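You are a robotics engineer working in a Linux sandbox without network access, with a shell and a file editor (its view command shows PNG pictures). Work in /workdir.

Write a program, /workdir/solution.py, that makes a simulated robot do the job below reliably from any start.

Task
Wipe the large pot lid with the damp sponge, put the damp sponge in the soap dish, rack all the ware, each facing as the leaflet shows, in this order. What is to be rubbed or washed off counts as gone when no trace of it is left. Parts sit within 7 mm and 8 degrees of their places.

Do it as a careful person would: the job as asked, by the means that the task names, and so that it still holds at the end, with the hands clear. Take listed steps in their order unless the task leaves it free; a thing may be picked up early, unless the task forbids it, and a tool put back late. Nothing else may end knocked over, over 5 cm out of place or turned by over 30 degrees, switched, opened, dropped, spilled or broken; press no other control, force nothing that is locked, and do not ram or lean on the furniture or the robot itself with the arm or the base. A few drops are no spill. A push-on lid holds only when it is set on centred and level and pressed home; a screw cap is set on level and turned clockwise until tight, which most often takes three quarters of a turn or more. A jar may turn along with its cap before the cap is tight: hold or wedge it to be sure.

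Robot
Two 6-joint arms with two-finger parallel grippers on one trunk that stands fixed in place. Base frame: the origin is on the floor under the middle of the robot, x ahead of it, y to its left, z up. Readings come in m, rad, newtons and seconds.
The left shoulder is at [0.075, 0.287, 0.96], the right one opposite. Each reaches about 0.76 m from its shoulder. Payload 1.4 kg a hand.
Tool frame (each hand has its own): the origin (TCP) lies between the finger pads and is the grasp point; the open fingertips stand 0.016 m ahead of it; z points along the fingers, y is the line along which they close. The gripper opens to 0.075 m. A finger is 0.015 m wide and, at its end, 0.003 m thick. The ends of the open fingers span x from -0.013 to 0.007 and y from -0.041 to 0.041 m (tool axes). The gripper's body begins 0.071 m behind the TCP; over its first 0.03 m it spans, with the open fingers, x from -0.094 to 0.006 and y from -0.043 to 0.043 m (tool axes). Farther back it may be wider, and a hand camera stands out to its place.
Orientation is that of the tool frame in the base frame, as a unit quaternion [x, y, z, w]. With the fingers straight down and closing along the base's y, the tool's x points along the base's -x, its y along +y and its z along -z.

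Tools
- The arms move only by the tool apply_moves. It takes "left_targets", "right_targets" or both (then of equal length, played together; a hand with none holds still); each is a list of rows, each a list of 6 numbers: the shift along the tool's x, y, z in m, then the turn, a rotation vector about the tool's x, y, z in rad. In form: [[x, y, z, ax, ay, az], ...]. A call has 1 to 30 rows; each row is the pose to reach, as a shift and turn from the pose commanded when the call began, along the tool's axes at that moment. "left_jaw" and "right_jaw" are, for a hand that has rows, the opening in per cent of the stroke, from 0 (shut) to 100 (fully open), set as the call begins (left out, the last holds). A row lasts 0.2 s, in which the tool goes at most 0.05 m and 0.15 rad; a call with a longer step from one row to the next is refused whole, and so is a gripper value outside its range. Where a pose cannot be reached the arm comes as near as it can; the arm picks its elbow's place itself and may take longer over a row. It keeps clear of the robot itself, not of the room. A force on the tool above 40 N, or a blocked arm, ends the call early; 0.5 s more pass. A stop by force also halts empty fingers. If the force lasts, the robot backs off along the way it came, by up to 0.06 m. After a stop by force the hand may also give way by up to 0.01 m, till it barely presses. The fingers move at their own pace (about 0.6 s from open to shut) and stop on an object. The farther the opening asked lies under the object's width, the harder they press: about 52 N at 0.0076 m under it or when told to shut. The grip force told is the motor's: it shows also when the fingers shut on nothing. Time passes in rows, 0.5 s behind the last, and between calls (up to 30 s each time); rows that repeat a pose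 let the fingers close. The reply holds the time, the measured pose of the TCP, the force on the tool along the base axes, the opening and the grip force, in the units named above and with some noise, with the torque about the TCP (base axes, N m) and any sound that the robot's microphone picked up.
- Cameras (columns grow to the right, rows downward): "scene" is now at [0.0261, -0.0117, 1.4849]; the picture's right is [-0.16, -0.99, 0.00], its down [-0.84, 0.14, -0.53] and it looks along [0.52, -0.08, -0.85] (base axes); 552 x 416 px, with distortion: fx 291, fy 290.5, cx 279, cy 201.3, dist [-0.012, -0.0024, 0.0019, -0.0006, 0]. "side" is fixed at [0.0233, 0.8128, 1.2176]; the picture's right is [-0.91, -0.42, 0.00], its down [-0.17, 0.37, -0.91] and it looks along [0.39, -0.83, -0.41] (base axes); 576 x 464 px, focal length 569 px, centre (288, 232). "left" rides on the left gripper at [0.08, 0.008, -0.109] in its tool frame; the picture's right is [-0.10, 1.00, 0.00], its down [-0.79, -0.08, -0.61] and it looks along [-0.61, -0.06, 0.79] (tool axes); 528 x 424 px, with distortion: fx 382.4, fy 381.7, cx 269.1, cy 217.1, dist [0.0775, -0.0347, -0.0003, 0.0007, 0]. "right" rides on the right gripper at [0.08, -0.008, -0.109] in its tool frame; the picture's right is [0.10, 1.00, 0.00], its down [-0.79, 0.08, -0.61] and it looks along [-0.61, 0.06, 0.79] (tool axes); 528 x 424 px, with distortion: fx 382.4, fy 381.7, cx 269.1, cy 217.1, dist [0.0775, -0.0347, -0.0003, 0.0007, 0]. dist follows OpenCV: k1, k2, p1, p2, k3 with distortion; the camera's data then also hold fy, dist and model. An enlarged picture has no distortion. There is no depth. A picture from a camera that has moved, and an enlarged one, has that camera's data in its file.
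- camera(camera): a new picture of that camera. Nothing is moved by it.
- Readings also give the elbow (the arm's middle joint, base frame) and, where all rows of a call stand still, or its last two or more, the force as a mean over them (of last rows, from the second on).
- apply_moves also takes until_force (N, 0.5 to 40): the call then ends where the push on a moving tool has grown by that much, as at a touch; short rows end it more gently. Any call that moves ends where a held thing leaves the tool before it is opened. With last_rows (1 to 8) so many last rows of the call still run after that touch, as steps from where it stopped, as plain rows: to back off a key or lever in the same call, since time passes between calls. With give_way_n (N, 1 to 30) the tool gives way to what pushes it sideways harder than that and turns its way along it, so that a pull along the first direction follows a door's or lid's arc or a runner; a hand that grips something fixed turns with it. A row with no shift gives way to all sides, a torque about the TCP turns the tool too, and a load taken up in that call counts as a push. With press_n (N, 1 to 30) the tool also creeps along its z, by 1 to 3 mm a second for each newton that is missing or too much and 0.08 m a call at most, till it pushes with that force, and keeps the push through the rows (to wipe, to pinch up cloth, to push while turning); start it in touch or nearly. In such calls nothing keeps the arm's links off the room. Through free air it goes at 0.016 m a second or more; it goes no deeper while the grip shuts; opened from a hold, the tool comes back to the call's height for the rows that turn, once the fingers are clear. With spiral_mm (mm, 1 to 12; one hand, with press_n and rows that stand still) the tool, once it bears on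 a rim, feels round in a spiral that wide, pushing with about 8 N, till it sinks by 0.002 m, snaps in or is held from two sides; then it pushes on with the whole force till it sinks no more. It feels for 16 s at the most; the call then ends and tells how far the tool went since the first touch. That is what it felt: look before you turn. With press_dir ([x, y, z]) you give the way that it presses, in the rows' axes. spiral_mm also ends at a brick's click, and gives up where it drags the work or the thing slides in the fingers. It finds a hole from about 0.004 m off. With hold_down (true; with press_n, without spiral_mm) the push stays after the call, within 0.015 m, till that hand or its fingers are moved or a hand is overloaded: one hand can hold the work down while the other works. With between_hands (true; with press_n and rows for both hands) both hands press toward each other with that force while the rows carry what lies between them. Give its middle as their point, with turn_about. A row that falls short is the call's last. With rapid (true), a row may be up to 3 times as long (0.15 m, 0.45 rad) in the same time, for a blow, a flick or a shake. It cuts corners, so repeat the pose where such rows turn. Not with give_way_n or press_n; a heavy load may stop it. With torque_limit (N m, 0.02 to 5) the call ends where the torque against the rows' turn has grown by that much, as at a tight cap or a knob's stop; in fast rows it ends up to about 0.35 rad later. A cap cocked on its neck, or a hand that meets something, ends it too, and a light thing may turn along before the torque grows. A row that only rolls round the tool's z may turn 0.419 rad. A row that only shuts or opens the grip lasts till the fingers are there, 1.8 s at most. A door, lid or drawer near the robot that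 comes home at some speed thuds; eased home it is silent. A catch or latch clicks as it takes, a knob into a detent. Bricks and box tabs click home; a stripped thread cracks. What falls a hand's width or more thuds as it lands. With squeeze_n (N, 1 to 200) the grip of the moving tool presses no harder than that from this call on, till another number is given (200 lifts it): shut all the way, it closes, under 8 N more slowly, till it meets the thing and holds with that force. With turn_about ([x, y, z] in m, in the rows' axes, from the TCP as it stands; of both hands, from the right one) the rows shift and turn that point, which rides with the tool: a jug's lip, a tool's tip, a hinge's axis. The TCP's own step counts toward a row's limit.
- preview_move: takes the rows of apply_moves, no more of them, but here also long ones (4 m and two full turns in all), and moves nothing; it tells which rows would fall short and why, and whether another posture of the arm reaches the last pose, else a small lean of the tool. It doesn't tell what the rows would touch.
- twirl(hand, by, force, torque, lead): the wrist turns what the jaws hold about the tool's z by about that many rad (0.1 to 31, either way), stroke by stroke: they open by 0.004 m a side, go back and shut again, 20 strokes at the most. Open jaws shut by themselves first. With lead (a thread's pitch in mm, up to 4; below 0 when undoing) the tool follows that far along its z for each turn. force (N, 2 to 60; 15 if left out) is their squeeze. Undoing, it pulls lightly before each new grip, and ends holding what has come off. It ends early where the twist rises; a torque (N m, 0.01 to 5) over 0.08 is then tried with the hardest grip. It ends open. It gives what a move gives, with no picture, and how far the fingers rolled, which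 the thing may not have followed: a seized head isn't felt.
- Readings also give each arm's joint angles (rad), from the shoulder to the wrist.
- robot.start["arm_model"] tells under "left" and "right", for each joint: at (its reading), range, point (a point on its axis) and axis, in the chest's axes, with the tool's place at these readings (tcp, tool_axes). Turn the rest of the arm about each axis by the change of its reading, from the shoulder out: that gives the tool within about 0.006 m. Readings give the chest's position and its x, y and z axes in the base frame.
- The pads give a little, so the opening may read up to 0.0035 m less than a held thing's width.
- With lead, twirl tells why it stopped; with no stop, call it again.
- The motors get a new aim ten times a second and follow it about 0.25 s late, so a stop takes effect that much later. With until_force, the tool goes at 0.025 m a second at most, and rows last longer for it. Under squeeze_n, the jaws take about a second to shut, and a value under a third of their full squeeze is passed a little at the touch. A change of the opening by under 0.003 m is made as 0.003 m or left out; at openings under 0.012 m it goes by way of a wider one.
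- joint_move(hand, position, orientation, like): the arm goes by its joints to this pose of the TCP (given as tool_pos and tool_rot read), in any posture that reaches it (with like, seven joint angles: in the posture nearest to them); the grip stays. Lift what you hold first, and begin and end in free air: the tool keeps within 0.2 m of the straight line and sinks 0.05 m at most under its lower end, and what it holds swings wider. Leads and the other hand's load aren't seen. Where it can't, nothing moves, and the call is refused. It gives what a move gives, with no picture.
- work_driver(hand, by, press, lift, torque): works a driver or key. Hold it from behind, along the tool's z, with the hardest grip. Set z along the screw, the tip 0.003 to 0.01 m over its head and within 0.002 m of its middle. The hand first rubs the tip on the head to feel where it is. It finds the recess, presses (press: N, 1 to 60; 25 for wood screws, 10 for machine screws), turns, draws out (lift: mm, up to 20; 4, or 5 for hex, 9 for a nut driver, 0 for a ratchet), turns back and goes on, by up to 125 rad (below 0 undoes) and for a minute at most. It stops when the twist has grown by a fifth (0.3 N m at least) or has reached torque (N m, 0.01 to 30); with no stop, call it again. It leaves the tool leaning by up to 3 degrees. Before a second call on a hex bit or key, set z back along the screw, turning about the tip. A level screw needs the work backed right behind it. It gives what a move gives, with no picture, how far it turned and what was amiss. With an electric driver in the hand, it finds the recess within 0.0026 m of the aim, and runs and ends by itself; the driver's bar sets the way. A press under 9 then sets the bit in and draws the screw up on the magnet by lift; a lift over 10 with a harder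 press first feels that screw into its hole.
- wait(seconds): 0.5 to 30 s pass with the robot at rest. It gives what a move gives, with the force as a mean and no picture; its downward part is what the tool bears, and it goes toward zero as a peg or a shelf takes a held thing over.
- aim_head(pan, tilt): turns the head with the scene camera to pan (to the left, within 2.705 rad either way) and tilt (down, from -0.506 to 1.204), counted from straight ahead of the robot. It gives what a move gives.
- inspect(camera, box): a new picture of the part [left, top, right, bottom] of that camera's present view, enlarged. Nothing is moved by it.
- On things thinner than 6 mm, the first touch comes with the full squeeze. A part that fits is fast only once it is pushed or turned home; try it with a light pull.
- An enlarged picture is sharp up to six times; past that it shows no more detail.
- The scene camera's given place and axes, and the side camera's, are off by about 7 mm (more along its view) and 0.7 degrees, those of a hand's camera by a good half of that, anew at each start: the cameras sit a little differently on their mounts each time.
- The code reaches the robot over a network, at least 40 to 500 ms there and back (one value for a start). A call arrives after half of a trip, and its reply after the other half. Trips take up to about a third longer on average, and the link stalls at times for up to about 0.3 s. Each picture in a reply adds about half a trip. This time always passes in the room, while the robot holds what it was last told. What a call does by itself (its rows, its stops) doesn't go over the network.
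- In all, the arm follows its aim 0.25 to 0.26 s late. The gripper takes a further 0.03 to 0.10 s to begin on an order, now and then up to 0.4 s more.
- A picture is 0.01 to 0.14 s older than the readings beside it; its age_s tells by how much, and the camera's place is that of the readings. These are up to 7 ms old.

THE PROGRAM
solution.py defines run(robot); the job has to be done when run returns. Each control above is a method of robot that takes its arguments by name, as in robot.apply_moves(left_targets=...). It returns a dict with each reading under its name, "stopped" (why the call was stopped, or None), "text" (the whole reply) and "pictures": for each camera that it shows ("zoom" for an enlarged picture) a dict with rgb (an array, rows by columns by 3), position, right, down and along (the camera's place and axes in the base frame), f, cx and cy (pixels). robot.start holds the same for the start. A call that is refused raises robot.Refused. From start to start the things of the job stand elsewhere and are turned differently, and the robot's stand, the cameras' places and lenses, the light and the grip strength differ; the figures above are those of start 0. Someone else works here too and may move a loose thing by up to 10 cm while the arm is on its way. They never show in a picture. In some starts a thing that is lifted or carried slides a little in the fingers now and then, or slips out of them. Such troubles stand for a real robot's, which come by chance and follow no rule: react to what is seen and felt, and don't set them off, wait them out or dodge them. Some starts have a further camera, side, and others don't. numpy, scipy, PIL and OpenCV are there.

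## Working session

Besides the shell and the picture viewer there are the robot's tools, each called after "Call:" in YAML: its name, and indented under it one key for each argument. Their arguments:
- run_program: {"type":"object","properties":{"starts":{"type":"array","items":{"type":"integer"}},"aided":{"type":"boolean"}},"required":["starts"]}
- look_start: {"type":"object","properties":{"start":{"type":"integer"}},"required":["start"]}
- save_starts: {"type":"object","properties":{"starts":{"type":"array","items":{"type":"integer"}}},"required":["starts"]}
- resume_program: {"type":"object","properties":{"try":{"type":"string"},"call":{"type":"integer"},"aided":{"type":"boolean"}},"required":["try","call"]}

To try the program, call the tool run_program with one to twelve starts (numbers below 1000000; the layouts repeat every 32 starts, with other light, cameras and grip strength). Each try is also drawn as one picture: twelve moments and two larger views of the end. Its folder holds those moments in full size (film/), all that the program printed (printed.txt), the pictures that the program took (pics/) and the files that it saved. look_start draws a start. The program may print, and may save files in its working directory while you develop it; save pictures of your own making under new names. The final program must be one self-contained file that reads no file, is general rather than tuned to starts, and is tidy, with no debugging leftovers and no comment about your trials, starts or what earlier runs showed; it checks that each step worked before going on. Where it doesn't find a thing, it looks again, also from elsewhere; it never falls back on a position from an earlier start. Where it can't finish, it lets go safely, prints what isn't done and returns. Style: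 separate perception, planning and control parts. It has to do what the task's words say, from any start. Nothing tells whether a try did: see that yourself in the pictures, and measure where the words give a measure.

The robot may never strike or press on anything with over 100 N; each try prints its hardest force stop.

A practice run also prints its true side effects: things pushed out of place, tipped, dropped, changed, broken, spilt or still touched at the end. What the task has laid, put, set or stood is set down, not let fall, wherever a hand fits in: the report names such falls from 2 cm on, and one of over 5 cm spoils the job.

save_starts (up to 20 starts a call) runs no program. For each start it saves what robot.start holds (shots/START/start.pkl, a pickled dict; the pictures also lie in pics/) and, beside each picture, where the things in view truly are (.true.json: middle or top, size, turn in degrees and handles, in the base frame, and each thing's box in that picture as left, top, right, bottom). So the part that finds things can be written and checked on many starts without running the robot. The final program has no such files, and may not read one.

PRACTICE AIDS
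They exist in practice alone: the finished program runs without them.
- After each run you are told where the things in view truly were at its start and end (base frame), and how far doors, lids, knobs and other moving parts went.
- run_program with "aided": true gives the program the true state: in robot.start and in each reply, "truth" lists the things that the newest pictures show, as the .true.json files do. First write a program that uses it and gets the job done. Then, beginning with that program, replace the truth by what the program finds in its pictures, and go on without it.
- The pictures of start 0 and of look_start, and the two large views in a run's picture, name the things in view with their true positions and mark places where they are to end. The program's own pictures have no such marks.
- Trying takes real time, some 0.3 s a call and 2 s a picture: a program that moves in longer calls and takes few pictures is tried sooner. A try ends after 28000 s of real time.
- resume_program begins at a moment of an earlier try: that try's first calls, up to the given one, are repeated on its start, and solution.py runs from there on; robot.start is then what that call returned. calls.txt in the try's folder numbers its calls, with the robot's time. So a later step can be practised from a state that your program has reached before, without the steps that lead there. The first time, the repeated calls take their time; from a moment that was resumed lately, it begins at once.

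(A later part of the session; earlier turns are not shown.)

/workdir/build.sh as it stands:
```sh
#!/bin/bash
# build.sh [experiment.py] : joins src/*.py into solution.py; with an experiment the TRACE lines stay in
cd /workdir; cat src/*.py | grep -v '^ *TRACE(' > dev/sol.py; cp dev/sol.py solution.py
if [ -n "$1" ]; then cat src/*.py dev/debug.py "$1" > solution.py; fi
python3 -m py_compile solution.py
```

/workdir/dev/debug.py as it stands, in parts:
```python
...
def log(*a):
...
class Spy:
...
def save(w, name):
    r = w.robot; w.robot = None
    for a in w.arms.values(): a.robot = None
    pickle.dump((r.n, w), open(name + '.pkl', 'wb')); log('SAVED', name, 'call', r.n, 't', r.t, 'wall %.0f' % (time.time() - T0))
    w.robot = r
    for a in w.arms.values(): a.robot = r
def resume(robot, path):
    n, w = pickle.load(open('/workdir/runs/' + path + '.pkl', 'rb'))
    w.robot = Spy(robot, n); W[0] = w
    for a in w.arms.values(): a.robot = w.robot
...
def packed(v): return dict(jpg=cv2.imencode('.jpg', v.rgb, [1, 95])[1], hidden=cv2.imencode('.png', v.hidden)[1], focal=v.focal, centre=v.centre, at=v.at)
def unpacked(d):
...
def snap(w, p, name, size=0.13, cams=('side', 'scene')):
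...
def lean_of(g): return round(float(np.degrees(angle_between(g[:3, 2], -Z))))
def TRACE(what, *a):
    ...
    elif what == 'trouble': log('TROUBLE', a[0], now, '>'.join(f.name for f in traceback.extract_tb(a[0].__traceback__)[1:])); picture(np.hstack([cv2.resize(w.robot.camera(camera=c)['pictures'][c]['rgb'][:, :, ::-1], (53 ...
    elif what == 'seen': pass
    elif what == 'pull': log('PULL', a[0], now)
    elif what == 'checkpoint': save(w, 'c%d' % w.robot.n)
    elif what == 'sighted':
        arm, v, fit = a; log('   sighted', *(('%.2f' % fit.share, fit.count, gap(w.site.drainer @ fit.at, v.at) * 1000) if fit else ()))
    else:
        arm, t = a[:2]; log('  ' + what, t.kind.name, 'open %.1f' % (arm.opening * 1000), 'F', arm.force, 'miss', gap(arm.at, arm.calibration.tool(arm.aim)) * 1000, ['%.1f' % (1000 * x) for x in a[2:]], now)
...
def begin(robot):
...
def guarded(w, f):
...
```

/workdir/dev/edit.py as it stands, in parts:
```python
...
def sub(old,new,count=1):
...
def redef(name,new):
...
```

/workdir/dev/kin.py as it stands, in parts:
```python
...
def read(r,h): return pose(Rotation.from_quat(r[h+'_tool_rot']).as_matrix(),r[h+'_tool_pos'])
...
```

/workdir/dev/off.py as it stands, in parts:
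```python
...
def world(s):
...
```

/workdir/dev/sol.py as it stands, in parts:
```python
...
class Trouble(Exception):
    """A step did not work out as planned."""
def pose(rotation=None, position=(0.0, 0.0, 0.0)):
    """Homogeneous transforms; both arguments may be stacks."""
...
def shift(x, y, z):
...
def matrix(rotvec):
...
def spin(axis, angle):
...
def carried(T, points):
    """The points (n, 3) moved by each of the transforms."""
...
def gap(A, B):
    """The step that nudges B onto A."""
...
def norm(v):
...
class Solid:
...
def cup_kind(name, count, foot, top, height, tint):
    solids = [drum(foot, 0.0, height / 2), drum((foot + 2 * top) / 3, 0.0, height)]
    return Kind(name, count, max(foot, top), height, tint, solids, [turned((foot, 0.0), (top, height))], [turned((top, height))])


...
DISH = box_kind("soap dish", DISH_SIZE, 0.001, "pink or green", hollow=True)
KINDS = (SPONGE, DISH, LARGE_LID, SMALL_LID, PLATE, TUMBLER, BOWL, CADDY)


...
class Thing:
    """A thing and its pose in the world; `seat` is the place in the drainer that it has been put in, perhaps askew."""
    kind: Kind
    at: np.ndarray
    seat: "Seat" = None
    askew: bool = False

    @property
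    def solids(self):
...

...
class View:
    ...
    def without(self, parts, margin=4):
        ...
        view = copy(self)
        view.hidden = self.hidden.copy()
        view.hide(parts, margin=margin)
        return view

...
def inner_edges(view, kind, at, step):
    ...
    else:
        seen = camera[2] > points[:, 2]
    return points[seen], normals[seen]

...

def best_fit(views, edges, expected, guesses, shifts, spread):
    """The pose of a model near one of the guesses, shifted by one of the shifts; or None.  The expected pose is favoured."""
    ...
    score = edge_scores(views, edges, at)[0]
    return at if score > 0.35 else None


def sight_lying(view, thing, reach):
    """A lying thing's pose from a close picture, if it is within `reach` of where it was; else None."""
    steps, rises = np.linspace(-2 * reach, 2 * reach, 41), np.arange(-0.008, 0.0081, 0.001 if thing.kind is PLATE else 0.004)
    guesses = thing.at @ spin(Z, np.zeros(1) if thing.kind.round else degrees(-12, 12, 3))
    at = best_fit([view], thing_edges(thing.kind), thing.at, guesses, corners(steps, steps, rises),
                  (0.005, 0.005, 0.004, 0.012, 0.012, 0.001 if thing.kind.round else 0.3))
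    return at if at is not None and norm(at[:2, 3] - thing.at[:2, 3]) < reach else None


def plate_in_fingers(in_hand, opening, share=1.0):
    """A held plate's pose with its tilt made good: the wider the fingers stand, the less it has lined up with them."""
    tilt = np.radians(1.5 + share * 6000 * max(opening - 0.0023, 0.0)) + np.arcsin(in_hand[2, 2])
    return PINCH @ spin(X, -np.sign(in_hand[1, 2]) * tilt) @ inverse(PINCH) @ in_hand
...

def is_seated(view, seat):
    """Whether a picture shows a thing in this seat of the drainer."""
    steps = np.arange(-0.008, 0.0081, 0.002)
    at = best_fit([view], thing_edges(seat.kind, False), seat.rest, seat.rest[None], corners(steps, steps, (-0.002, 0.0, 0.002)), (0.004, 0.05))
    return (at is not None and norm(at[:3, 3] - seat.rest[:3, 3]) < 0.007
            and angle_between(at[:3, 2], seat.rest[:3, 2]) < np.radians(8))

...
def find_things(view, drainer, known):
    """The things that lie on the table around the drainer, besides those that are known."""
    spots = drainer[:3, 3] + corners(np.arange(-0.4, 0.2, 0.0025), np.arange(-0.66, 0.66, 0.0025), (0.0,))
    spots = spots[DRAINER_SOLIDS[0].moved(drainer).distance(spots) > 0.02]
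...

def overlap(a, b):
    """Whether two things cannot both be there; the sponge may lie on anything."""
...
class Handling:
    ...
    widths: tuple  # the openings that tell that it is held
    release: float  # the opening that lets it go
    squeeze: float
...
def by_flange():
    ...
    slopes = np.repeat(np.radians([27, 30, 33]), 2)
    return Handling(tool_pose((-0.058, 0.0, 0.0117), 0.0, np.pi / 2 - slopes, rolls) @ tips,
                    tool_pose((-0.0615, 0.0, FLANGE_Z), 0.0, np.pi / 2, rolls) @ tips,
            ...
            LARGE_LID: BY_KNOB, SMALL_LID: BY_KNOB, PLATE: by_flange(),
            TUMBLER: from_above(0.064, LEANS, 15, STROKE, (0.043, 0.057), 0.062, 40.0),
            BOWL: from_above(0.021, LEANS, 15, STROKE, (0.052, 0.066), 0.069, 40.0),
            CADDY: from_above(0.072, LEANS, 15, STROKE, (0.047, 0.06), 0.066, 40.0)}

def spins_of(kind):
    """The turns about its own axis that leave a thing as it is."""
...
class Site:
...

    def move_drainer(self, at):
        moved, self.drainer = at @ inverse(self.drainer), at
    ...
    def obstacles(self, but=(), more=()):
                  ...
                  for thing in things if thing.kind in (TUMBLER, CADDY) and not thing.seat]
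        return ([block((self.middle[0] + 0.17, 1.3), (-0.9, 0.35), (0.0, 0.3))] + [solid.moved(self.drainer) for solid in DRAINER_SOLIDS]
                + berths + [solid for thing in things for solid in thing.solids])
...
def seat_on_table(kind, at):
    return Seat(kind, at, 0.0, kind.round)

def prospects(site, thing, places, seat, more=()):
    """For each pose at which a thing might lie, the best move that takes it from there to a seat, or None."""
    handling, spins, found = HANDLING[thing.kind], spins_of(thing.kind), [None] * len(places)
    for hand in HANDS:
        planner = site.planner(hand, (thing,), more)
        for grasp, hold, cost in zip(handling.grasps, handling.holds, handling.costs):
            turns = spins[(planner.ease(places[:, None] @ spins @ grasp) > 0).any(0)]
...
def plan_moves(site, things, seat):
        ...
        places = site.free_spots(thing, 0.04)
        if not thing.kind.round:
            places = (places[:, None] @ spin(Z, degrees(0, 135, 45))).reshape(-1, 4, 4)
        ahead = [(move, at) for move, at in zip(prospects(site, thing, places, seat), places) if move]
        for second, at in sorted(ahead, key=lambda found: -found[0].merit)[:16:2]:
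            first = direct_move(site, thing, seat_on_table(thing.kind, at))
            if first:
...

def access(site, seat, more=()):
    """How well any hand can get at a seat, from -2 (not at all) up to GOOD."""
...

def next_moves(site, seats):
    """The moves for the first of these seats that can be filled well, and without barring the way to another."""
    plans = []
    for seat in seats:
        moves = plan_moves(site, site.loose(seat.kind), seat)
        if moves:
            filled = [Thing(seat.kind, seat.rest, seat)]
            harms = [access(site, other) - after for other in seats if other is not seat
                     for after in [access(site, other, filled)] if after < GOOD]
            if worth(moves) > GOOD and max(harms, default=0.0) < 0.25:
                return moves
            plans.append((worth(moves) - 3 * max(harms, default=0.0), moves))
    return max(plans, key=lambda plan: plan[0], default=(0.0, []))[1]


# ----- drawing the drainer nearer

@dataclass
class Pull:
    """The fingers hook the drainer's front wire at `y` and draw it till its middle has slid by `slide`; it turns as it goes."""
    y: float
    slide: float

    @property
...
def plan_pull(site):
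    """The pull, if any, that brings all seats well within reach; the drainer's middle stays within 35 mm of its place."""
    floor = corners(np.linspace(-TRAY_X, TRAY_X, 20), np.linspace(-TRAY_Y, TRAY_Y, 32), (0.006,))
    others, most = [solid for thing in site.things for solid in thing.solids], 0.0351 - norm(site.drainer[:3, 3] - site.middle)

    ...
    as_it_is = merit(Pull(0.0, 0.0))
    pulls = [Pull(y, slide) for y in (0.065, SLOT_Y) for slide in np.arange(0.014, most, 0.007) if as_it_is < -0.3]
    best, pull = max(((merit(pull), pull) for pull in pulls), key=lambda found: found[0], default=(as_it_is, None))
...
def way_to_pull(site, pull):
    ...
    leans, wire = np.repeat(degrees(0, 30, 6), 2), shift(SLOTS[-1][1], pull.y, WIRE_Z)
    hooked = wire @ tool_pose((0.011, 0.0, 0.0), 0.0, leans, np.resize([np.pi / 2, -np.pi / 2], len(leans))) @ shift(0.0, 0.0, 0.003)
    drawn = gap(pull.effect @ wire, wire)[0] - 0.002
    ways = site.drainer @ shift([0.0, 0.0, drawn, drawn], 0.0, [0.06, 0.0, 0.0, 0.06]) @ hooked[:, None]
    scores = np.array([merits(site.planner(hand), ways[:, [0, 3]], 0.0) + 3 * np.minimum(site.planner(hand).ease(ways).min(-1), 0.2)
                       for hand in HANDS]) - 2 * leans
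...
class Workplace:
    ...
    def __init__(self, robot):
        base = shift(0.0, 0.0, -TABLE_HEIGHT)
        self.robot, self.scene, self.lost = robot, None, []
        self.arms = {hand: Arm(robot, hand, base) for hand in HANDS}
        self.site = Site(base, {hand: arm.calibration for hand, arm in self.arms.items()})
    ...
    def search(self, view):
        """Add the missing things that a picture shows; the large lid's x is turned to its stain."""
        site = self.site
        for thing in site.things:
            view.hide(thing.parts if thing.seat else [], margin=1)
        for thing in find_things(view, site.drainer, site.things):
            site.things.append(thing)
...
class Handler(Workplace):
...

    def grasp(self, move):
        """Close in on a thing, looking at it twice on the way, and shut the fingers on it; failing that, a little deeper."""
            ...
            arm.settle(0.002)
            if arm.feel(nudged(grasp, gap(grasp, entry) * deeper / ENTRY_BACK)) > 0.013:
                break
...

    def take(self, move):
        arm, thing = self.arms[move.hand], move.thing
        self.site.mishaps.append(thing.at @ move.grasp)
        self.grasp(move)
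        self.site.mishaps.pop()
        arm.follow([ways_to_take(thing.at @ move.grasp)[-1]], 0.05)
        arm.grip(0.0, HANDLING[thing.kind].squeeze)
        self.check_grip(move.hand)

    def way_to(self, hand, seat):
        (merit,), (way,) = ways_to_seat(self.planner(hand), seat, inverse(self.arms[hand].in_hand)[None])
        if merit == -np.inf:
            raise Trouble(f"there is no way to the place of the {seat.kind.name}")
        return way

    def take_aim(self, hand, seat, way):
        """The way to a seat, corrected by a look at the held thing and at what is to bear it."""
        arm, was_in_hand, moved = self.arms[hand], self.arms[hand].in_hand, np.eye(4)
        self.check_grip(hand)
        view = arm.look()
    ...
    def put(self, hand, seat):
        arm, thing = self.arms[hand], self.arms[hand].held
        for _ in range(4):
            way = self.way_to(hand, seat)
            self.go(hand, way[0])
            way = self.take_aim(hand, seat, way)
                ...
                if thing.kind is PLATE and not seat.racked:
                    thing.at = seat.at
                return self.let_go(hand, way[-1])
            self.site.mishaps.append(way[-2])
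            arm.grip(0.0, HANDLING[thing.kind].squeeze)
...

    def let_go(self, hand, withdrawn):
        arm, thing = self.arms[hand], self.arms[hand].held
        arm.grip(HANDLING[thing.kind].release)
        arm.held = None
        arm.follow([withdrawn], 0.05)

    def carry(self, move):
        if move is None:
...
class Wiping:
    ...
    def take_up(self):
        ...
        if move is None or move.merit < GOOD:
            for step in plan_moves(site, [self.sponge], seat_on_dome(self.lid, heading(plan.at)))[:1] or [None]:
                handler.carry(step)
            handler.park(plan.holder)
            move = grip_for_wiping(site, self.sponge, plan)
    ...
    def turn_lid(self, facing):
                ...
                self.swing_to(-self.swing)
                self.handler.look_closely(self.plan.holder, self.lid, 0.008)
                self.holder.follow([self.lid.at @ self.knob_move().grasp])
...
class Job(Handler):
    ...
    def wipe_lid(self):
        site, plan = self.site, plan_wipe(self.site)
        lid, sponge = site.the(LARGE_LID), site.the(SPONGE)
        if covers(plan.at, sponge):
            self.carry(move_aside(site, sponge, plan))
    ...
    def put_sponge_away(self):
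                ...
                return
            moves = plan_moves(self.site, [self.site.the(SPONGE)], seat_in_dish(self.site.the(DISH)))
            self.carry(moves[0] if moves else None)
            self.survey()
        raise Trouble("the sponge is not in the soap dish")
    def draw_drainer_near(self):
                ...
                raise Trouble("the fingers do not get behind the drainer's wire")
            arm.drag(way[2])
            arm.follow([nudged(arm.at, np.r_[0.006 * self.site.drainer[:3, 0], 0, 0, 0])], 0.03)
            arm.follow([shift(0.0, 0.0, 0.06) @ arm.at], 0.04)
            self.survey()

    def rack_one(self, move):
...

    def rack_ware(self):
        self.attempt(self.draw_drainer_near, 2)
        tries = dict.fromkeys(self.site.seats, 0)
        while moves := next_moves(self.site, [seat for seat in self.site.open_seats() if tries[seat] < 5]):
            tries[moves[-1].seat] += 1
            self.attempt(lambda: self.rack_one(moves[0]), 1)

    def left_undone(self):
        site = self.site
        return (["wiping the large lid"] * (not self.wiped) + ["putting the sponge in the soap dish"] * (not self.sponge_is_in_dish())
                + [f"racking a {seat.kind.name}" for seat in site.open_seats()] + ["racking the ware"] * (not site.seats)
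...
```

View /workdir/pics/m.png

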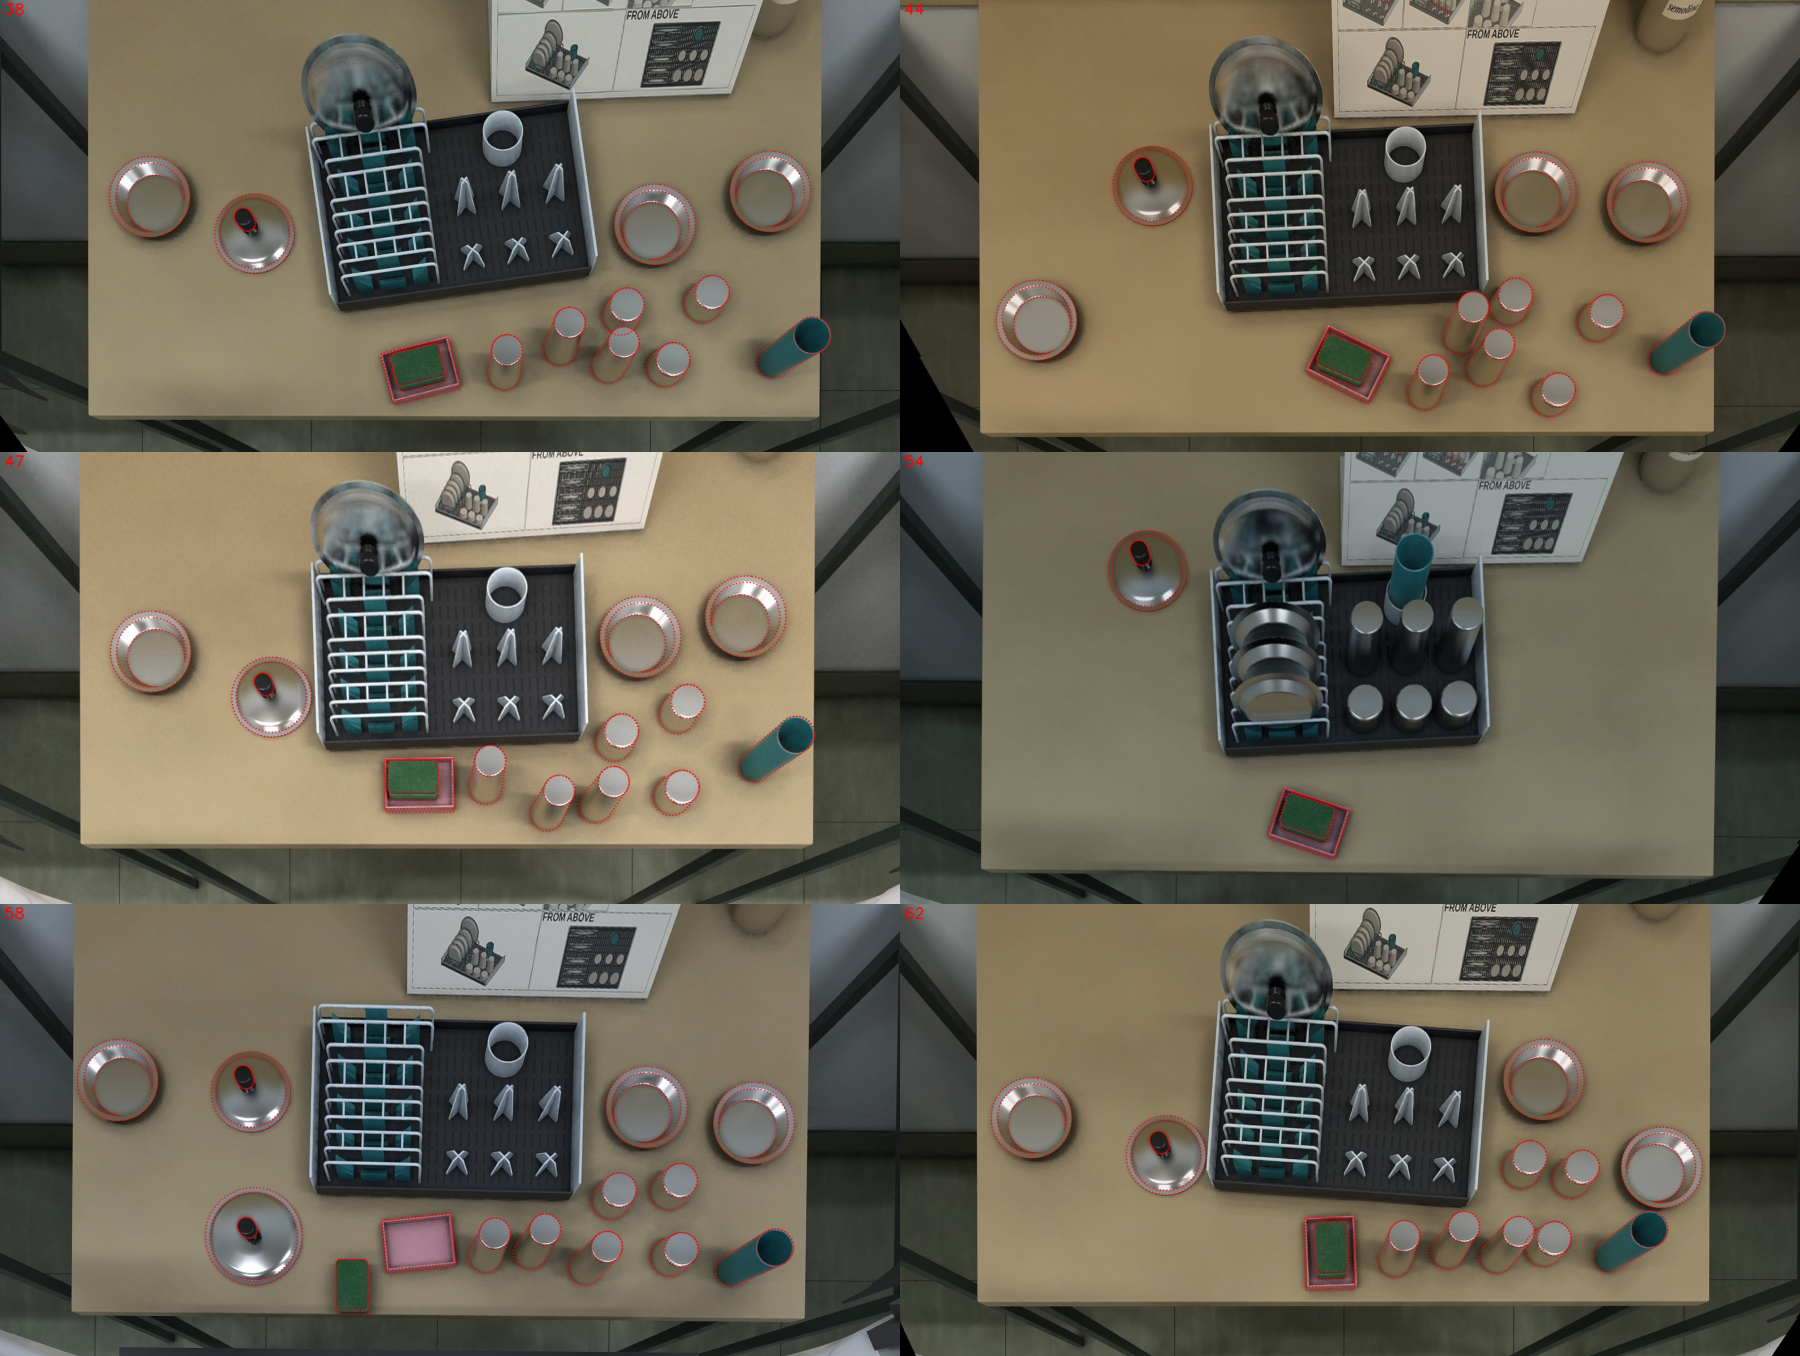

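```bash
cd /workdir/dev; cp -r ../src src_039; cat > p5.py <<'E'
from edit import *
sub('(-0.9, 0.35), (0.0, 0.3))]','(-0.9, self.middle[1] + 0.2), (0.0, 0.3))]')
sub('np.arange(-0.4, 0.2, 0.0025)','np.arange(-0.4, 0.25, 0.0025)')
sub('self.handler.look_closely(self.plan.holder, self.lid, 0.008)','self.handler.look_closely(self.plan.holder, self.lid, 0.02)')
sub('tool_pose((-0.058, 0.0, 0.0117)','tool_pose((-0.0585, 0.0, 0.0117)')
# pull
sub('''    hooked = wire @ tool_pose((0.011, 0.0, 0.0), 0.0, leans, np.resize([np.pi / 2, -np.pi / 2], len(leans))) @ shift(0.0, 0.0, 0.003)
    drawn = gap(pull.effect @ wire, wire)[0] - 0.002
    ways = site.drainer @ shift([0.0, 0.0, drawn, drawn], 0.0, [0.06, 0.0, 0.0, 0.06]) @ hooked[:, None]
''','''    hooked = wire @ tool_pose((0.01, 0.0, 0.0), 0.0, leans, np.resize([np.pi / 2, -np.pi / 2], len(leans)))
    drawn = gap(pull.effect @ wire, wire)[0] - 0.008
    ways = site.drainer @ shift([0.0, 0.0, drawn, drawn], 0.0, 0.0) @ hooked[:, None] @ shift(0.0, 0.0, [-0.06, 0.002, 0.002, -0.06])
''')
sub('''            arm.follow([shift(0.0, 0.0, 0.06) @ arm.at], 0.04)
            self.survey()
''','''            arm.follow([arm.at @ shift(0.0, 0.0, -0.06)], 0.04)
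            self.survey()
''')
sub('''            arm.drag(way[2])
''','''            arm.drag(way[2])
            TRACE("drawn", arm)
''')
sub('''        self.attempt(self.draw_drainer_near, 2)
''','''        for _ in range(4):
            self.attempt(self.draw_drainer_near, 1)
''')
sub('np.arange(0.014, most, 0.007) if as_it_is < -0.3','np.arange(most, 0.005, -0.007) if as_it_is < -0.3')
sub("stays within 35 mm of its place","stays within 38 mm of its place")
sub("0.0351 - norm(","0.038 - norm(")
# gentler cups, release relative to the opening
sub('''    release: float  # the opening that lets it go''','''    release: float  # the opening that lets it go, at least''')
sub('(0.043, 0.057), 0.062, 40.0)','(0.043, 0.06), 0.062, 15.0)')
sub('(0.052, 0.066), 0.069, 40.0)','(0.052, 0.067), 0.069, 15.0)')
sub('arm.grip(HANDLING[thing.kind].release)','arm.grip(max(HANDLING[thing.kind].release, arm.opening + 0.007))')
sub('''    def grasp(self, move):''','''    def grasp(self, move, depth=0.0):''')
sub('gap(grasp, entry) * deeper / ENTRY_BACK','gap(grasp, entry) * (depth + deeper) / ENTRY_BACK')
redef('take','''
    def take(self, move):
        """Grasp and lift a thing.  A plate that does not line up with the fingers is put back and taken less deep."""
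        arm, thing = self.arms[move.hand], move.thing
        for depth in (0.0, -0.0015, -0.003):
            if arm.held:
                arm.grip(0.0, LOOSE_GRIP)
                arm.feel(thing.at @ move.grasp)
                self.let_go(move.hand, *ways_to_take(thing.at @ move.grasp)[3:0:-1])
            self.site.mishaps.append(thing.at @ move.grasp)
            self.grasp(move, depth)
            self.site.mishaps.pop()
            arm.follow([ways_to_take(thing.at @ move.grasp)[-1]], 0.05)
            arm.grip(0.0, HANDLING[thing.kind].squeeze)
            TRACE("lifted", arm, thing)
            self.check_grip(move.hand)
            if thing.kind is not PLATE or thing.astray or arm.opening < 0.003:
                return
''')
sub('def let_go(self, hand, withdrawn):','def let_go(self, hand, *way_out):')
sub('arm.follow([withdrawn], 0.05)','arm.follow(way_out, 0.05)')
# strays: models
sub('''    """A thing and its pose in the world; `seat` is the place in the drainer that it has been put in, perhaps askew."""
''','''    """A thing and its pose in the world; `seat` is the place in the drainer that it has been put in, perhaps askew.

    It is astray if it has fallen over, or onto something.
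    """
''')
sub('''    askew: bool = False
''','''    askew: bool = False
    astray: bool = False
''')
sub('[turned((foot, 0.0), (top, height))], [turned((top, height))])','[turned((foot, 0.0), (top, height))],\n                [turned((top, height)), turned((foot, 0.0))])')
sub('''KINDS = (SPONGE, DISH, LARGE_LID, SMALL_LID, PLATE, TUMBLER, BOWL, CADDY)
''','''CUPS = (TUMBLER, BOWL, CADDY)
KINDS = (SPONGE, DISH, LARGE_LID, SMALL_LID, PLATE) + CUPS


def on_side(cup, headings):
    """Poses of a cup that lies on the table with its middle over the origin and its top toward these headings."""
    top, foot = (line[0, 0] for line in cup.lines)
    return spin(Z, headings) @ shift(-cup.height / 2, 0.0, 0.0) @ spin(Y, np.pi / 2 + (foot - top) / cup.height) @ shift(-foot, 0.0, 0.0)


def toppled(at):
    return at[2, 2] < 0.6
''')
sub('''        seen = camera[2] > points[:, 2]
''','''        seen = (camera[2] > points[:, 2]) == (points[:, 2] > 0)
''')
# strays: perception
sub('''def overlap(a, b):''','''def changes(view, before):
    """Where a picture differs from an earlier one of the same camera."""
    now, then = (np.log(cv2.GaussianBlur(v.smooth, (0, 0), 1.5) + 15) for v in (view, before))
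    step = now - then - np.median((now - then)[::8, ::8], axis=(0, 1))
    return cv2.blur(((np.abs(step).max(2) > 0.15) & (view.hidden == 0)).astype(np.float32), (41, 41)) > 0.2


class Relief:
    """How high the convex parts on the table reach, from place to place."""

    CELL, CORNER = 0.002, np.array([0.0, -1.0])

    def __init__(self, parts):
        self.heights = np.zeros((1000, 700), np.float32)
        for part in sorted(parts, key=lambda part: part[:, 2].max()):
            cv2.fillConvexPoly(self.heights, cv2.convexHull(self.cells(part)), float(part[:, 2].max()))
        self.heights = cv2.dilate(self.heights, np.ones((3, 3)))

    def cells(self, points):
        return np.round((points[..., :2] - self.CORNER) / self.CELL).astype(np.int32)

    def bearing(self, spot, underside):
        """The frame in which a thing with this underside (points, by the origin) would come to rest over a spot."""
        columns, rows = self.cells(spot + underside).T
        slopes = corners(np.arange(-0.6, 0.61, 0.04), np.arange(-0.6, 0.61, 0.04), (1.0,))
        rises = (self.heights[rows, columns] - slopes @ underside.T).max(1)
        best = np.argmin(rises + 0.001 * norm(slopes))
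        return pose(matrix(np.cross(slopes[best], Z)), spot + rises[best] * Z)

    def resting_poses(self, kind, spot):
        """The poses in which a fallen thing may lie over a spot."""
        disc = np.vstack([circle(r, 0.0, 40) for r in np.arange(kind.radius * (1.0 if kind.round else 0.7), 0.0, -0.006)])
        disc[:, 2] = np.clip(norm(disc) - 0.05, 0.0, 0.0125) * (kind is PLATE)
        stances = spin(Z, np.zeros(1) if kind.round else degrees(-90, 80, 10))
        if kind in CUPS:
            stances = np.concatenate([stances, [shift(0.0, 0.0, kind.height) @ spin(Y, np.pi)], on_side(kind, degrees(0, 350, 10))])
        return self.bearing(spot, disc) @ stances


def find_stray(view, kind, changed, relief, spots):
    """The best match (score, pose) of a kind of thing that may lie in any way near one of the spots, where the picture has changed."""
    edges, steps, middle = thing_edges(kind), np.arange(-0.016, 0.0161, 0.002), [kind.height / 2 * Z]
    shifts, matches = corners(steps, steps, (0.0,)), []
    for spot in spots[view.looked_up(cv2.dilate(changed.astype(np.uint8), np.ones((61, 61))), view.project(spots + 0.04 * Z)[0])]:
        for at in relief.resting_poses(kind, spot):
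            if view.looked_up(changed, view.project(carried(at, middle))[0])[0]:
                scores = edge_scores([view], edges, at, shifts)
                matches.append((scores.max(), pose(None, shifts[scores.argmax()]) @ at))
    fitted = [fit_pose([view], edges, at, at, (0.01, 0.01, 0.002, 0.04, 0.04, 0.15), (6, 4, 3, 2, 2)).at
              for _, at in sorted(matches, key=lambda match: -match[0])[:25]]
    return max(((edge_scores([view], edges, at)[0], at) for at in fitted if view.shows(Thing(kind, at).parts) > 0.55),
               key=lambda match: match[0], default=(0.0, None))


def overlap(a, b):''')
redef('sight_lying','''
def sight_lying(view, thing, reach):
    """A lying thing's pose from a close picture, if it is within `reach` of where it was; else None."""
    steps, rises = np.linspace(-2 * reach, 2 * reach, 41), np.arange(-0.008, 0.0081, 0.001 if thing.kind is PLATE else 0.004)
    guesses = thing.at @ spin(Z, np.zeros(1) if thing.kind.round else degrees(-12, 12, 3))
    spread = (0.005, 0.005, 0.004, 0.012, 0.012, 0.001 if thing.kind.round else 0.3)
    if thing.astray:
        guesses = (guesses[::2, None] @ pose(matrix(corners(degrees(-6, 6, 6), degrees(-6, 6, 6), (0.0,))))).reshape(-1, 4, 4)
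        rises, spread, reach = np.arange(-0.012, 0.0121, 0.003), (0.008, 0.06), 1.6 * reach
    at = best_fit([view], thing_edges(thing.kind), thing.at, guesses, corners(steps, steps, rises), spread)
    return at if at is not None and norm(at[:2, 3] - thing.at[:2, 3]) < reach else None
''')
# strays: planning
sub('''def spins_of(kind):''','''def from_all_round(cup, near_top, near_foot):
    """Grasps for a cup that has fallen over."""
    leans = np.array([*range(-70, 71, 10), *range(90, 271, 15)])
    grasps = tool_pose(np.outer(np.where(leans < 90, near_top, near_foot), Z), 0.0, np.radians(leans)) @ shift(0.0, 0.0, -0.004)
    return replace(HANDLING[cup], grasps=grasps, holds=grasps, costs=np.zeros(len(leans)))


RIGHTING = {TUMBLER: from_all_round(TUMBLER, 0.058, 0.03), BOWL: from_all_round(BOWL, 0.02, 0.015), CADDY: from_all_round(CADDY, 0.064, 0.03)}


def spins_of(kind):''')
sub('''    handling, spins, found = HANDLING[thing.kind], spins_of(thing.kind), [None] * len(places)
''','''    handling, spins, found = HANDLING[thing.kind], spins_of(thing.kind), [None] * len(places)
    if len(places) and toppled(places[0]):
        handling, spins = RIGHTING[thing.kind], spins[np.abs((places[0] @ spins)[:, 2, 1]) < 0.2]
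''')
sub('''        if not thing.kind.round:
            places = (places[:, None] @ spin(Z, degrees(0, 135, 45))).reshape(-1, 4, 4)
''','''        if not thing.kind.round:
            places = (places[:, None] @ spin(Z, degrees(0, 135, 45))).reshape(-1, 4, 4)
        if toppled(thing.at):
            places = (places[:60:4, None] @ on_side(thing.kind, degrees(0, 330, 30))).reshape(-1, 4, 4)
''')
sub('return Seat(kind, at, 0.0, kind.round)','return Seat(kind, at, at[2, 3], kind.round)')
sub('''def access(site, seat, more=()):''','''def righting_moves(site, cup):
    """The moves that stand a toppled cup on a free spot."""
    seats = [seat_on_table(cup.kind, spot) for spot in site.free_spots(cup, 0.07)[:24]]
    direct = None
    for seat in seats:
        direct = best_of([direct, direct_move(site, cup, seat)])
        if direct and direct.merit > GOOD:
            return [direct]
    plans = [moves for seat in seats[:12:3] if (moves := plan_moves(site, [cup], seat))]
    return max(plans + [[direct]] * bool(direct), key=worth, default=[])


def access(site, seat, more=()):''')
redef('next_moves','''
def next_moves(site, seats):
    """The moves for the first of these seats that can be filled well, and without barring the way to another.

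    What has gone astray comes first; failing a seat, it is stood on the table.
    """
    plans, strays = [], [thing for thing in site.things if thing.astray and any(seat.kind is thing.kind for seat in seats)]
    for thing in strays:
        if moves := righting_moves(site, thing):
            plans.append((worth(moves), moves))
            if worth(moves) > 1.0:
                return moves
    for seat in seats:
        moves = plan_moves(site, [thing for thing in site.loose(seat.kind) if not thing.astray], seat)
        if moves:
            filled = [Thing(seat.kind, seat.rest, seat)]
            harms = [access(site, other) - after for other in seats if other is not seat
                     for after in [access(site, other, filled)] if after < GOOD]
            if worth(moves) > GOOD and max(harms, default=0.0) < 0.25:
                return moves
            plans.append((worth(moves) - 3 * max(harms, default=0.0), moves))
    return max(plans, key=lambda plan: plan[0], default=(0.0, []))[1]
''')
sub('What has gone astray comes first; failing a seat, it is stood on the table.','What has gone astray is first stood on the table.')
redef('righting_moves','''
def righting_moves(site, stray):
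    """The moves that stand a thing that has gone astray on a free spot; a toppled cup may first have to be laid otherwise."""
    seats, direct = [seat_on_table(stray.kind, spot) for spot in site.free_spots(stray, 0.07)[:24]], None
    for seat in seats:
        direct = best_of([direct, direct_move(site, stray, seat)])
        if direct and direct.merit > GOOD:
            return [direct]
    plans = [moves for seat in seats[:12:3] if toppled(stray.at) and (moves := plan_moves(site, [stray], seat))]
    return max(plans + [[direct]] * bool(direct), key=worth, default=[])
''')
redef('rack_ware','''
    def rack_ware(self):
        for _ in range(4):
            self.attempt(self.draw_drainer_near, 1)
        tries = {kind: 4 + 3 * kind.count for kind in KINDS}
        while moves := next_moves(self.site, [seat for seat in self.site.open_seats() if tries[seat.kind]]):
            tries[moves[0].thing.kind] -= 1
            self.attempt(lambda: self.rack_one(moves[0]), 1)
            TRACE("checkpoint", moves[0])
''')
# strays: survey
sub('self.robot, self.scene, self.lost = robot, None, []','self.robot, self.scene, self.lost = robot, None, []\n        self.orderly = None  # the last view from above in which nothing was missing or astray')
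redef('survey','''
    def search_strays(self, view, expected):
        """Look, where the table has changed, for fallen things: those that are missing, or were found far from where they were expected."""
        site, changed = self.site, changes(view, self.orderly)
        spots = site.middle + corners(np.arange(-0.38, 0.26, 0.025), np.arange(-0.66, 0.66, 0.025), (0.0,))
        moved = [thing for thing in site.things if not any(old.kind is thing.kind and not old.astray and norm(gap(old.at, thing.at)[:3]) < 0.012 for old in expected)]
        for kind, found in [(thing.kind, thing) for thing in moved] + [(kind, None) for kind in missing_from(site.things)]:
            others = [thing for thing in site.things if thing is not found]
            relief = Relief([carried(site.drainer, part) for part in DRAINER_WHITE + DRAINER_DARK]
                            + [solid.hull() for thing in others for solid in thing.solids])
            bare = view.without([part for thing in others if thing.kind in (kind, *CUPS) for part in thing.parts], 3)
            score, at = find_stray(bare, kind, changed, relief, spots)
            TRACE("stray", bare, kind, changed, score, at, found)
            if score > (edge_scores([bare], thing_edges(kind), found.at)[0] + 0.05 if found else 0.45):
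                site.things = others + [Thing(kind, at, astray=at[2, 2] < 0.997 or at[2, 3] > 0.004)]

    def survey(self, just_racked=None):
        """Find anew the drainer and all that is not in it, and see whether the thing just racked is in its seat."""
        self.park()
        site, expected = self.site, self.site.things
        view = self.overhead(site.middle + corners((-0.42, 0.26), (-0.7, 0.7), (0.0, 0.09)))
        site.move_drainer(sight_drainer_from_above(view.without(site.racked_parts()), site.drainer))
        doubtful = just_racked if just_racked and not is_seated(view, just_racked.seat) else None
        site.things = [thing for thing in site.things if thing.seat and thing is not doubtful]
        self.search(view)
        for seat in site.open_seats():
            if seat.kind in missing_from(site.things) and self.orderly and is_seated(view, seat, 0.55):
                site.things.append(Thing(seat.kind, seat.rest, seat))
        if self.orderly:
            self.search_strays(view.without(site.racked_parts(), 1), expected)
        TRACE("survey", view, not doubtful)
        if not self.orderly or not missing_from([thing for thing in site.things if not thing.astray]):
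            self.orderly = view
        if all(arm.calibration.mount_fit for arm in self.arms.values()):
            if missing_from(site.things) not in ([], self.lost):
                self.look_around()
            if doubtful and doubtful.kind in missing_from(site.things):
                site.things.append(replace(doubtful, askew=True))
            self.lost = missing_from(site.things)
''')
sub('moved = [thing for thing in site.things if not any(old.kind is thing.kind and not old.astray and norm(gap(old.at, thing.at)[:3]) < 0.012 for old in expected)]',
'''moved = [thing for thing in site.things if not thing.seat and not any(
            old.kind is thing.kind and not old.astray and norm(gap(old.at, thing.at)[:5] * [1, 1, 1, 0.1, 0.1]) < 0.012 for old in expected)]''')
sub("norm(gap(old.at, thing.at)[:5] * [1, 1, 1, 0.1, 0.1]) < 0.012","norm((old.at - thing.at) @ [0.0, 0.0, 0.1, 1.0]) < 0.012")
sub('''        site = self.site
        for thing in site.things:
            view.hide(thing.parts if thing.seat else [], margin=1)
''','''        site, view = self.site, view.without(self.site.racked_parts(), 1)
''')
sub('''    def move_drainer(self, at):''','''    def racked_parts(self):
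        return [part for thing in self.things if thing.seat for part in thing.parts]

    def move_drainer(self, at):''')
sub('''        view.hidden = self.hidden.copy()
''','''        view.hidden = self.hidden.copy()
        vars(view).pop("grain", None)
''')
sub('def best_fit(views, edges, expected, guesses, shifts, spread):','def best_fit(views, edges, expected, guesses, shifts, spread, least=0.35):')
sub('return at if score > 0.35 else None','return at if score > least else None')
sub('def is_seated(view, seat):','def is_seated(view, seat, least=0.35):')
sub('''    at = best_fit([view], thing_edges(seat.kind, False), seat.rest, seat.rest[None], corners(steps, steps, (-0.002, 0.0, 0.002)), (0.004, 0.05))
''','''    at = best_fit([view], thing_edges(seat.kind, False), seat.rest, seat.rest[None], corners(steps, steps, (-0.002, 0.0, 0.002)),
                  (0.004, 0.05), least)
''')
s=open('debug.py').read()
s=s.replace("    elif what == 'seen': pass","""    elif what == 'seen': pass
    elif what == 'drawn': log('  drawn', a[0].force, gap(a[0].at, a[0].calibration.tool(a[0].aim)) * 1000); snap(w, a[0].at[:3, 3], what, 0.07, ('side', 'scene', a[0].hand))
    elif what == 'stray':
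        v, kind, changed, score, at, found = a
        if at is None: log('  STRAY none', kind.name, now); return
        log('  STRAY', kind.name, '%.2f' % score, 'plain %.2f' % edge_scores([v], thing_edges(kind), found.at)[0] if found else '', at[:3, 3] * 1000, at[:3, 2] * 100, now)""")
s=s.replace("    r = w.robot; w.robot = None\n","    r = w.robot; w.robot = None; o = w.orderly; w.orderly = o and packed(o)\n").replace("    w.robot = r\n","    w.robot = r; w.orderly = o\n").replace("w.robot = Spy(robot, n); W[0] = w","w.robot = Spy(robot, n); W[0] = w; w.orderly = getattr(w, 'orderly', None) and unpacked(w.orderly)")
open('debug.py','w').write(s)
E
python3 p5.py; cat > drops.py <<'E'
def run(robot):
    w = begin(robot); w.wiped = True
    rng = np.random.default_rng(int(abs(robot.start['left_tool_pos'][0]) * 1e5)); done = []
    travel = Arm.travel
    def dropping(arm, way, jaw=None):
        t = arm.held
        if t and not t.astray and done.count(t.kind) < 1 and (t.kind in CUPS or rng.random() < 0.5) and len(done) < 4:
            qs = subdivided(arm.hand, np.vstack([arm.aim, way[1:]]), 0.033, 0.11); k = max(1, int(len(qs) * rng.uniform(0.1, 0.8))); done.append(t.kind)
            arm.play(qs[:k]); arm.play(qs[k:k + 2], min(arm.opening + 0.03, STROKE), squeeze_n=200)
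            log('DROP', t.kind.name, k, len(qs), (arm.at @ arm.in_hand)[:3, 3] * 1000); arm.held = None
            raise Trouble('dropped')
        travel(arm, way, jaw)
    Arm.travel = dropping
    guarded(w, w.do)
E
cd ..; ./build.sh dev/drops.py; cd dev; cat > t42.py <<'E'
from off import *
for s,kind,pos,stance in [(17,TUMBLER,(0.5,-0.4),0),(17,TUMBLER,(0.5,-0.4),90),(17,TUMBLER,(0.5,-0.4),180),(17,BOWL,(0.5,-0.4),45),(17,BOWL,(0.5,-0.4),None),(17,CADDY,(0.4,-0.3),135),(17,CADDY,(0.4,-0.3),None),(17,BOWL,(0.65,-0.4),180)]:
    w=world(s);site=w.site;site.things=[t for t in site.things if t.kind in (DISH,SPONGE)]
    at=shift(*pos,0)@(on_side(kind,np.radians(stance)) if stance is not None else shift(0,0,kind.height)@spin(Y,np.pi))
    t=Thing(kind,at,astray=True);site.things.append(t);t0=time.time();ms=righting_moves(site,t)
    print(kind,stance,'%.4f'%t.parts[0][:,2].min(),[(m.hand,round(m.merit,1),lean_of(m.grasp),m.seat.at[:3,3],m.seat.at[:3,2]) for m in ms],'%.0fs'%(time.time()-t0))
E
python3 t42.py
```

```text
tumbler 0 -0.0000 [('right', np.float64(2.7), 105, array([ 0.47, -0.37,  0.03]), array([-0.5 , -0.86, -0.06])), ('right', np.float64(3.0), 60, array([ 0.47, -0.42,  0.  ]), array([0., 0., 1.]))] 3s
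tumbler 90 -0.0000 [('right', np.float64(2.3), 60, array([ 0.47, -0.42,  0.  ]), array([0., 0., 1.]))] 0s
tumbler 180 -0.0000 [('right', np.float64(3.0), 50, array([ 0.54, -0.42,  0.  ]), array([0., 0., 1.]))] 0s
bowl 45 -0.0000 [('right', np.float64(2.9), 90, array([ 0.5 , -0.39,  0.03]), array([-0.5 , -0.86, -0.12])), ('right', np.float64(2.8), 60, array([ 0.4 , -0.49,  0.  ]), array([0., 0., 1.]))] 2s
bowl None -0.0000 [('right', np.float64(2.6), 135, array([ 0.42, -0.39,  0.03]), array([-0.5 , -0.86, -0.12])), ('right', np.float64(2.3), 60, array([ 0.4 , -0.42,  0.  ]), array([0., 0., 1.]))] 2s
cutlery cup 135 0.0000 [('right', np.float64(3.0), 50, array([ 0.47, -0.35,  0.  ]), array([0., 0., 1.]))] 0s
cutlery cup None 0.0000 [('right', np.float64(2.9), 120, array([ 0.43, -0.32,  0.03]), array([-0.5 ,  0.87,  0.01])), ('right', np.float64(3.0), 50, array([ 0.4 , -0.28,  0.  ]), array([0., 0., 1.]))] 3s
bowl 180 -0.0000 [('right', np.float64(1.8), 40, array([ 0.61, -0.42,  0.  ]), array([0., 0., 1.]))] 0s
```

```bash
cd /workdir/dev; python3 - <<'E'
from edit import *
sub('''                    thing.at = seat.at
                return self.let_go(hand, way[-1])''','''                    thing.at = seat.at
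                thing.astray = toppled(thing.at)
                return self.let_go(hand, way[-1])''')
sub('''        site, plan = self.site, plan_wipe(self.site)
        lid, sponge = site.the(LARGE_LID), site.the(SPONGE)
''','''        site = self.site
        if site.the(LARGE_LID).astray:
            self.carry(*righting_moves(site, site.the(LARGE_LID)))
            self.survey()
        lid, sponge, plan = site.the(LARGE_LID), site.the(SPONGE), plan_wipe(site)
''')
sub('def carry(self, move):','def carry(self, move=None):')
sub('''            for step in plan_moves(site, [self.sponge], seat_on_dome(self.lid, heading(plan.at)))[:1] or [None]:
                handler.carry(step)
''','''            handler.carry(*plan_moves(site, [self.sponge], seat_on_dome(self.lid, heading(plan.at)))[:1])
''')
sub('''            moves = plan_moves(self.site, [self.site.the(SPONGE)], seat_in_dish(self.site.the(DISH)))
            self.carry(moves[0] if moves else None)
''','''            self.carry(*plan_moves(self.site, [self.site.the(SPONGE)], seat_in_dish(self.site.the(DISH)))[:1])
''')
E
cd ..; ./build.sh dev/drops.py
```

```text
(no output)
```

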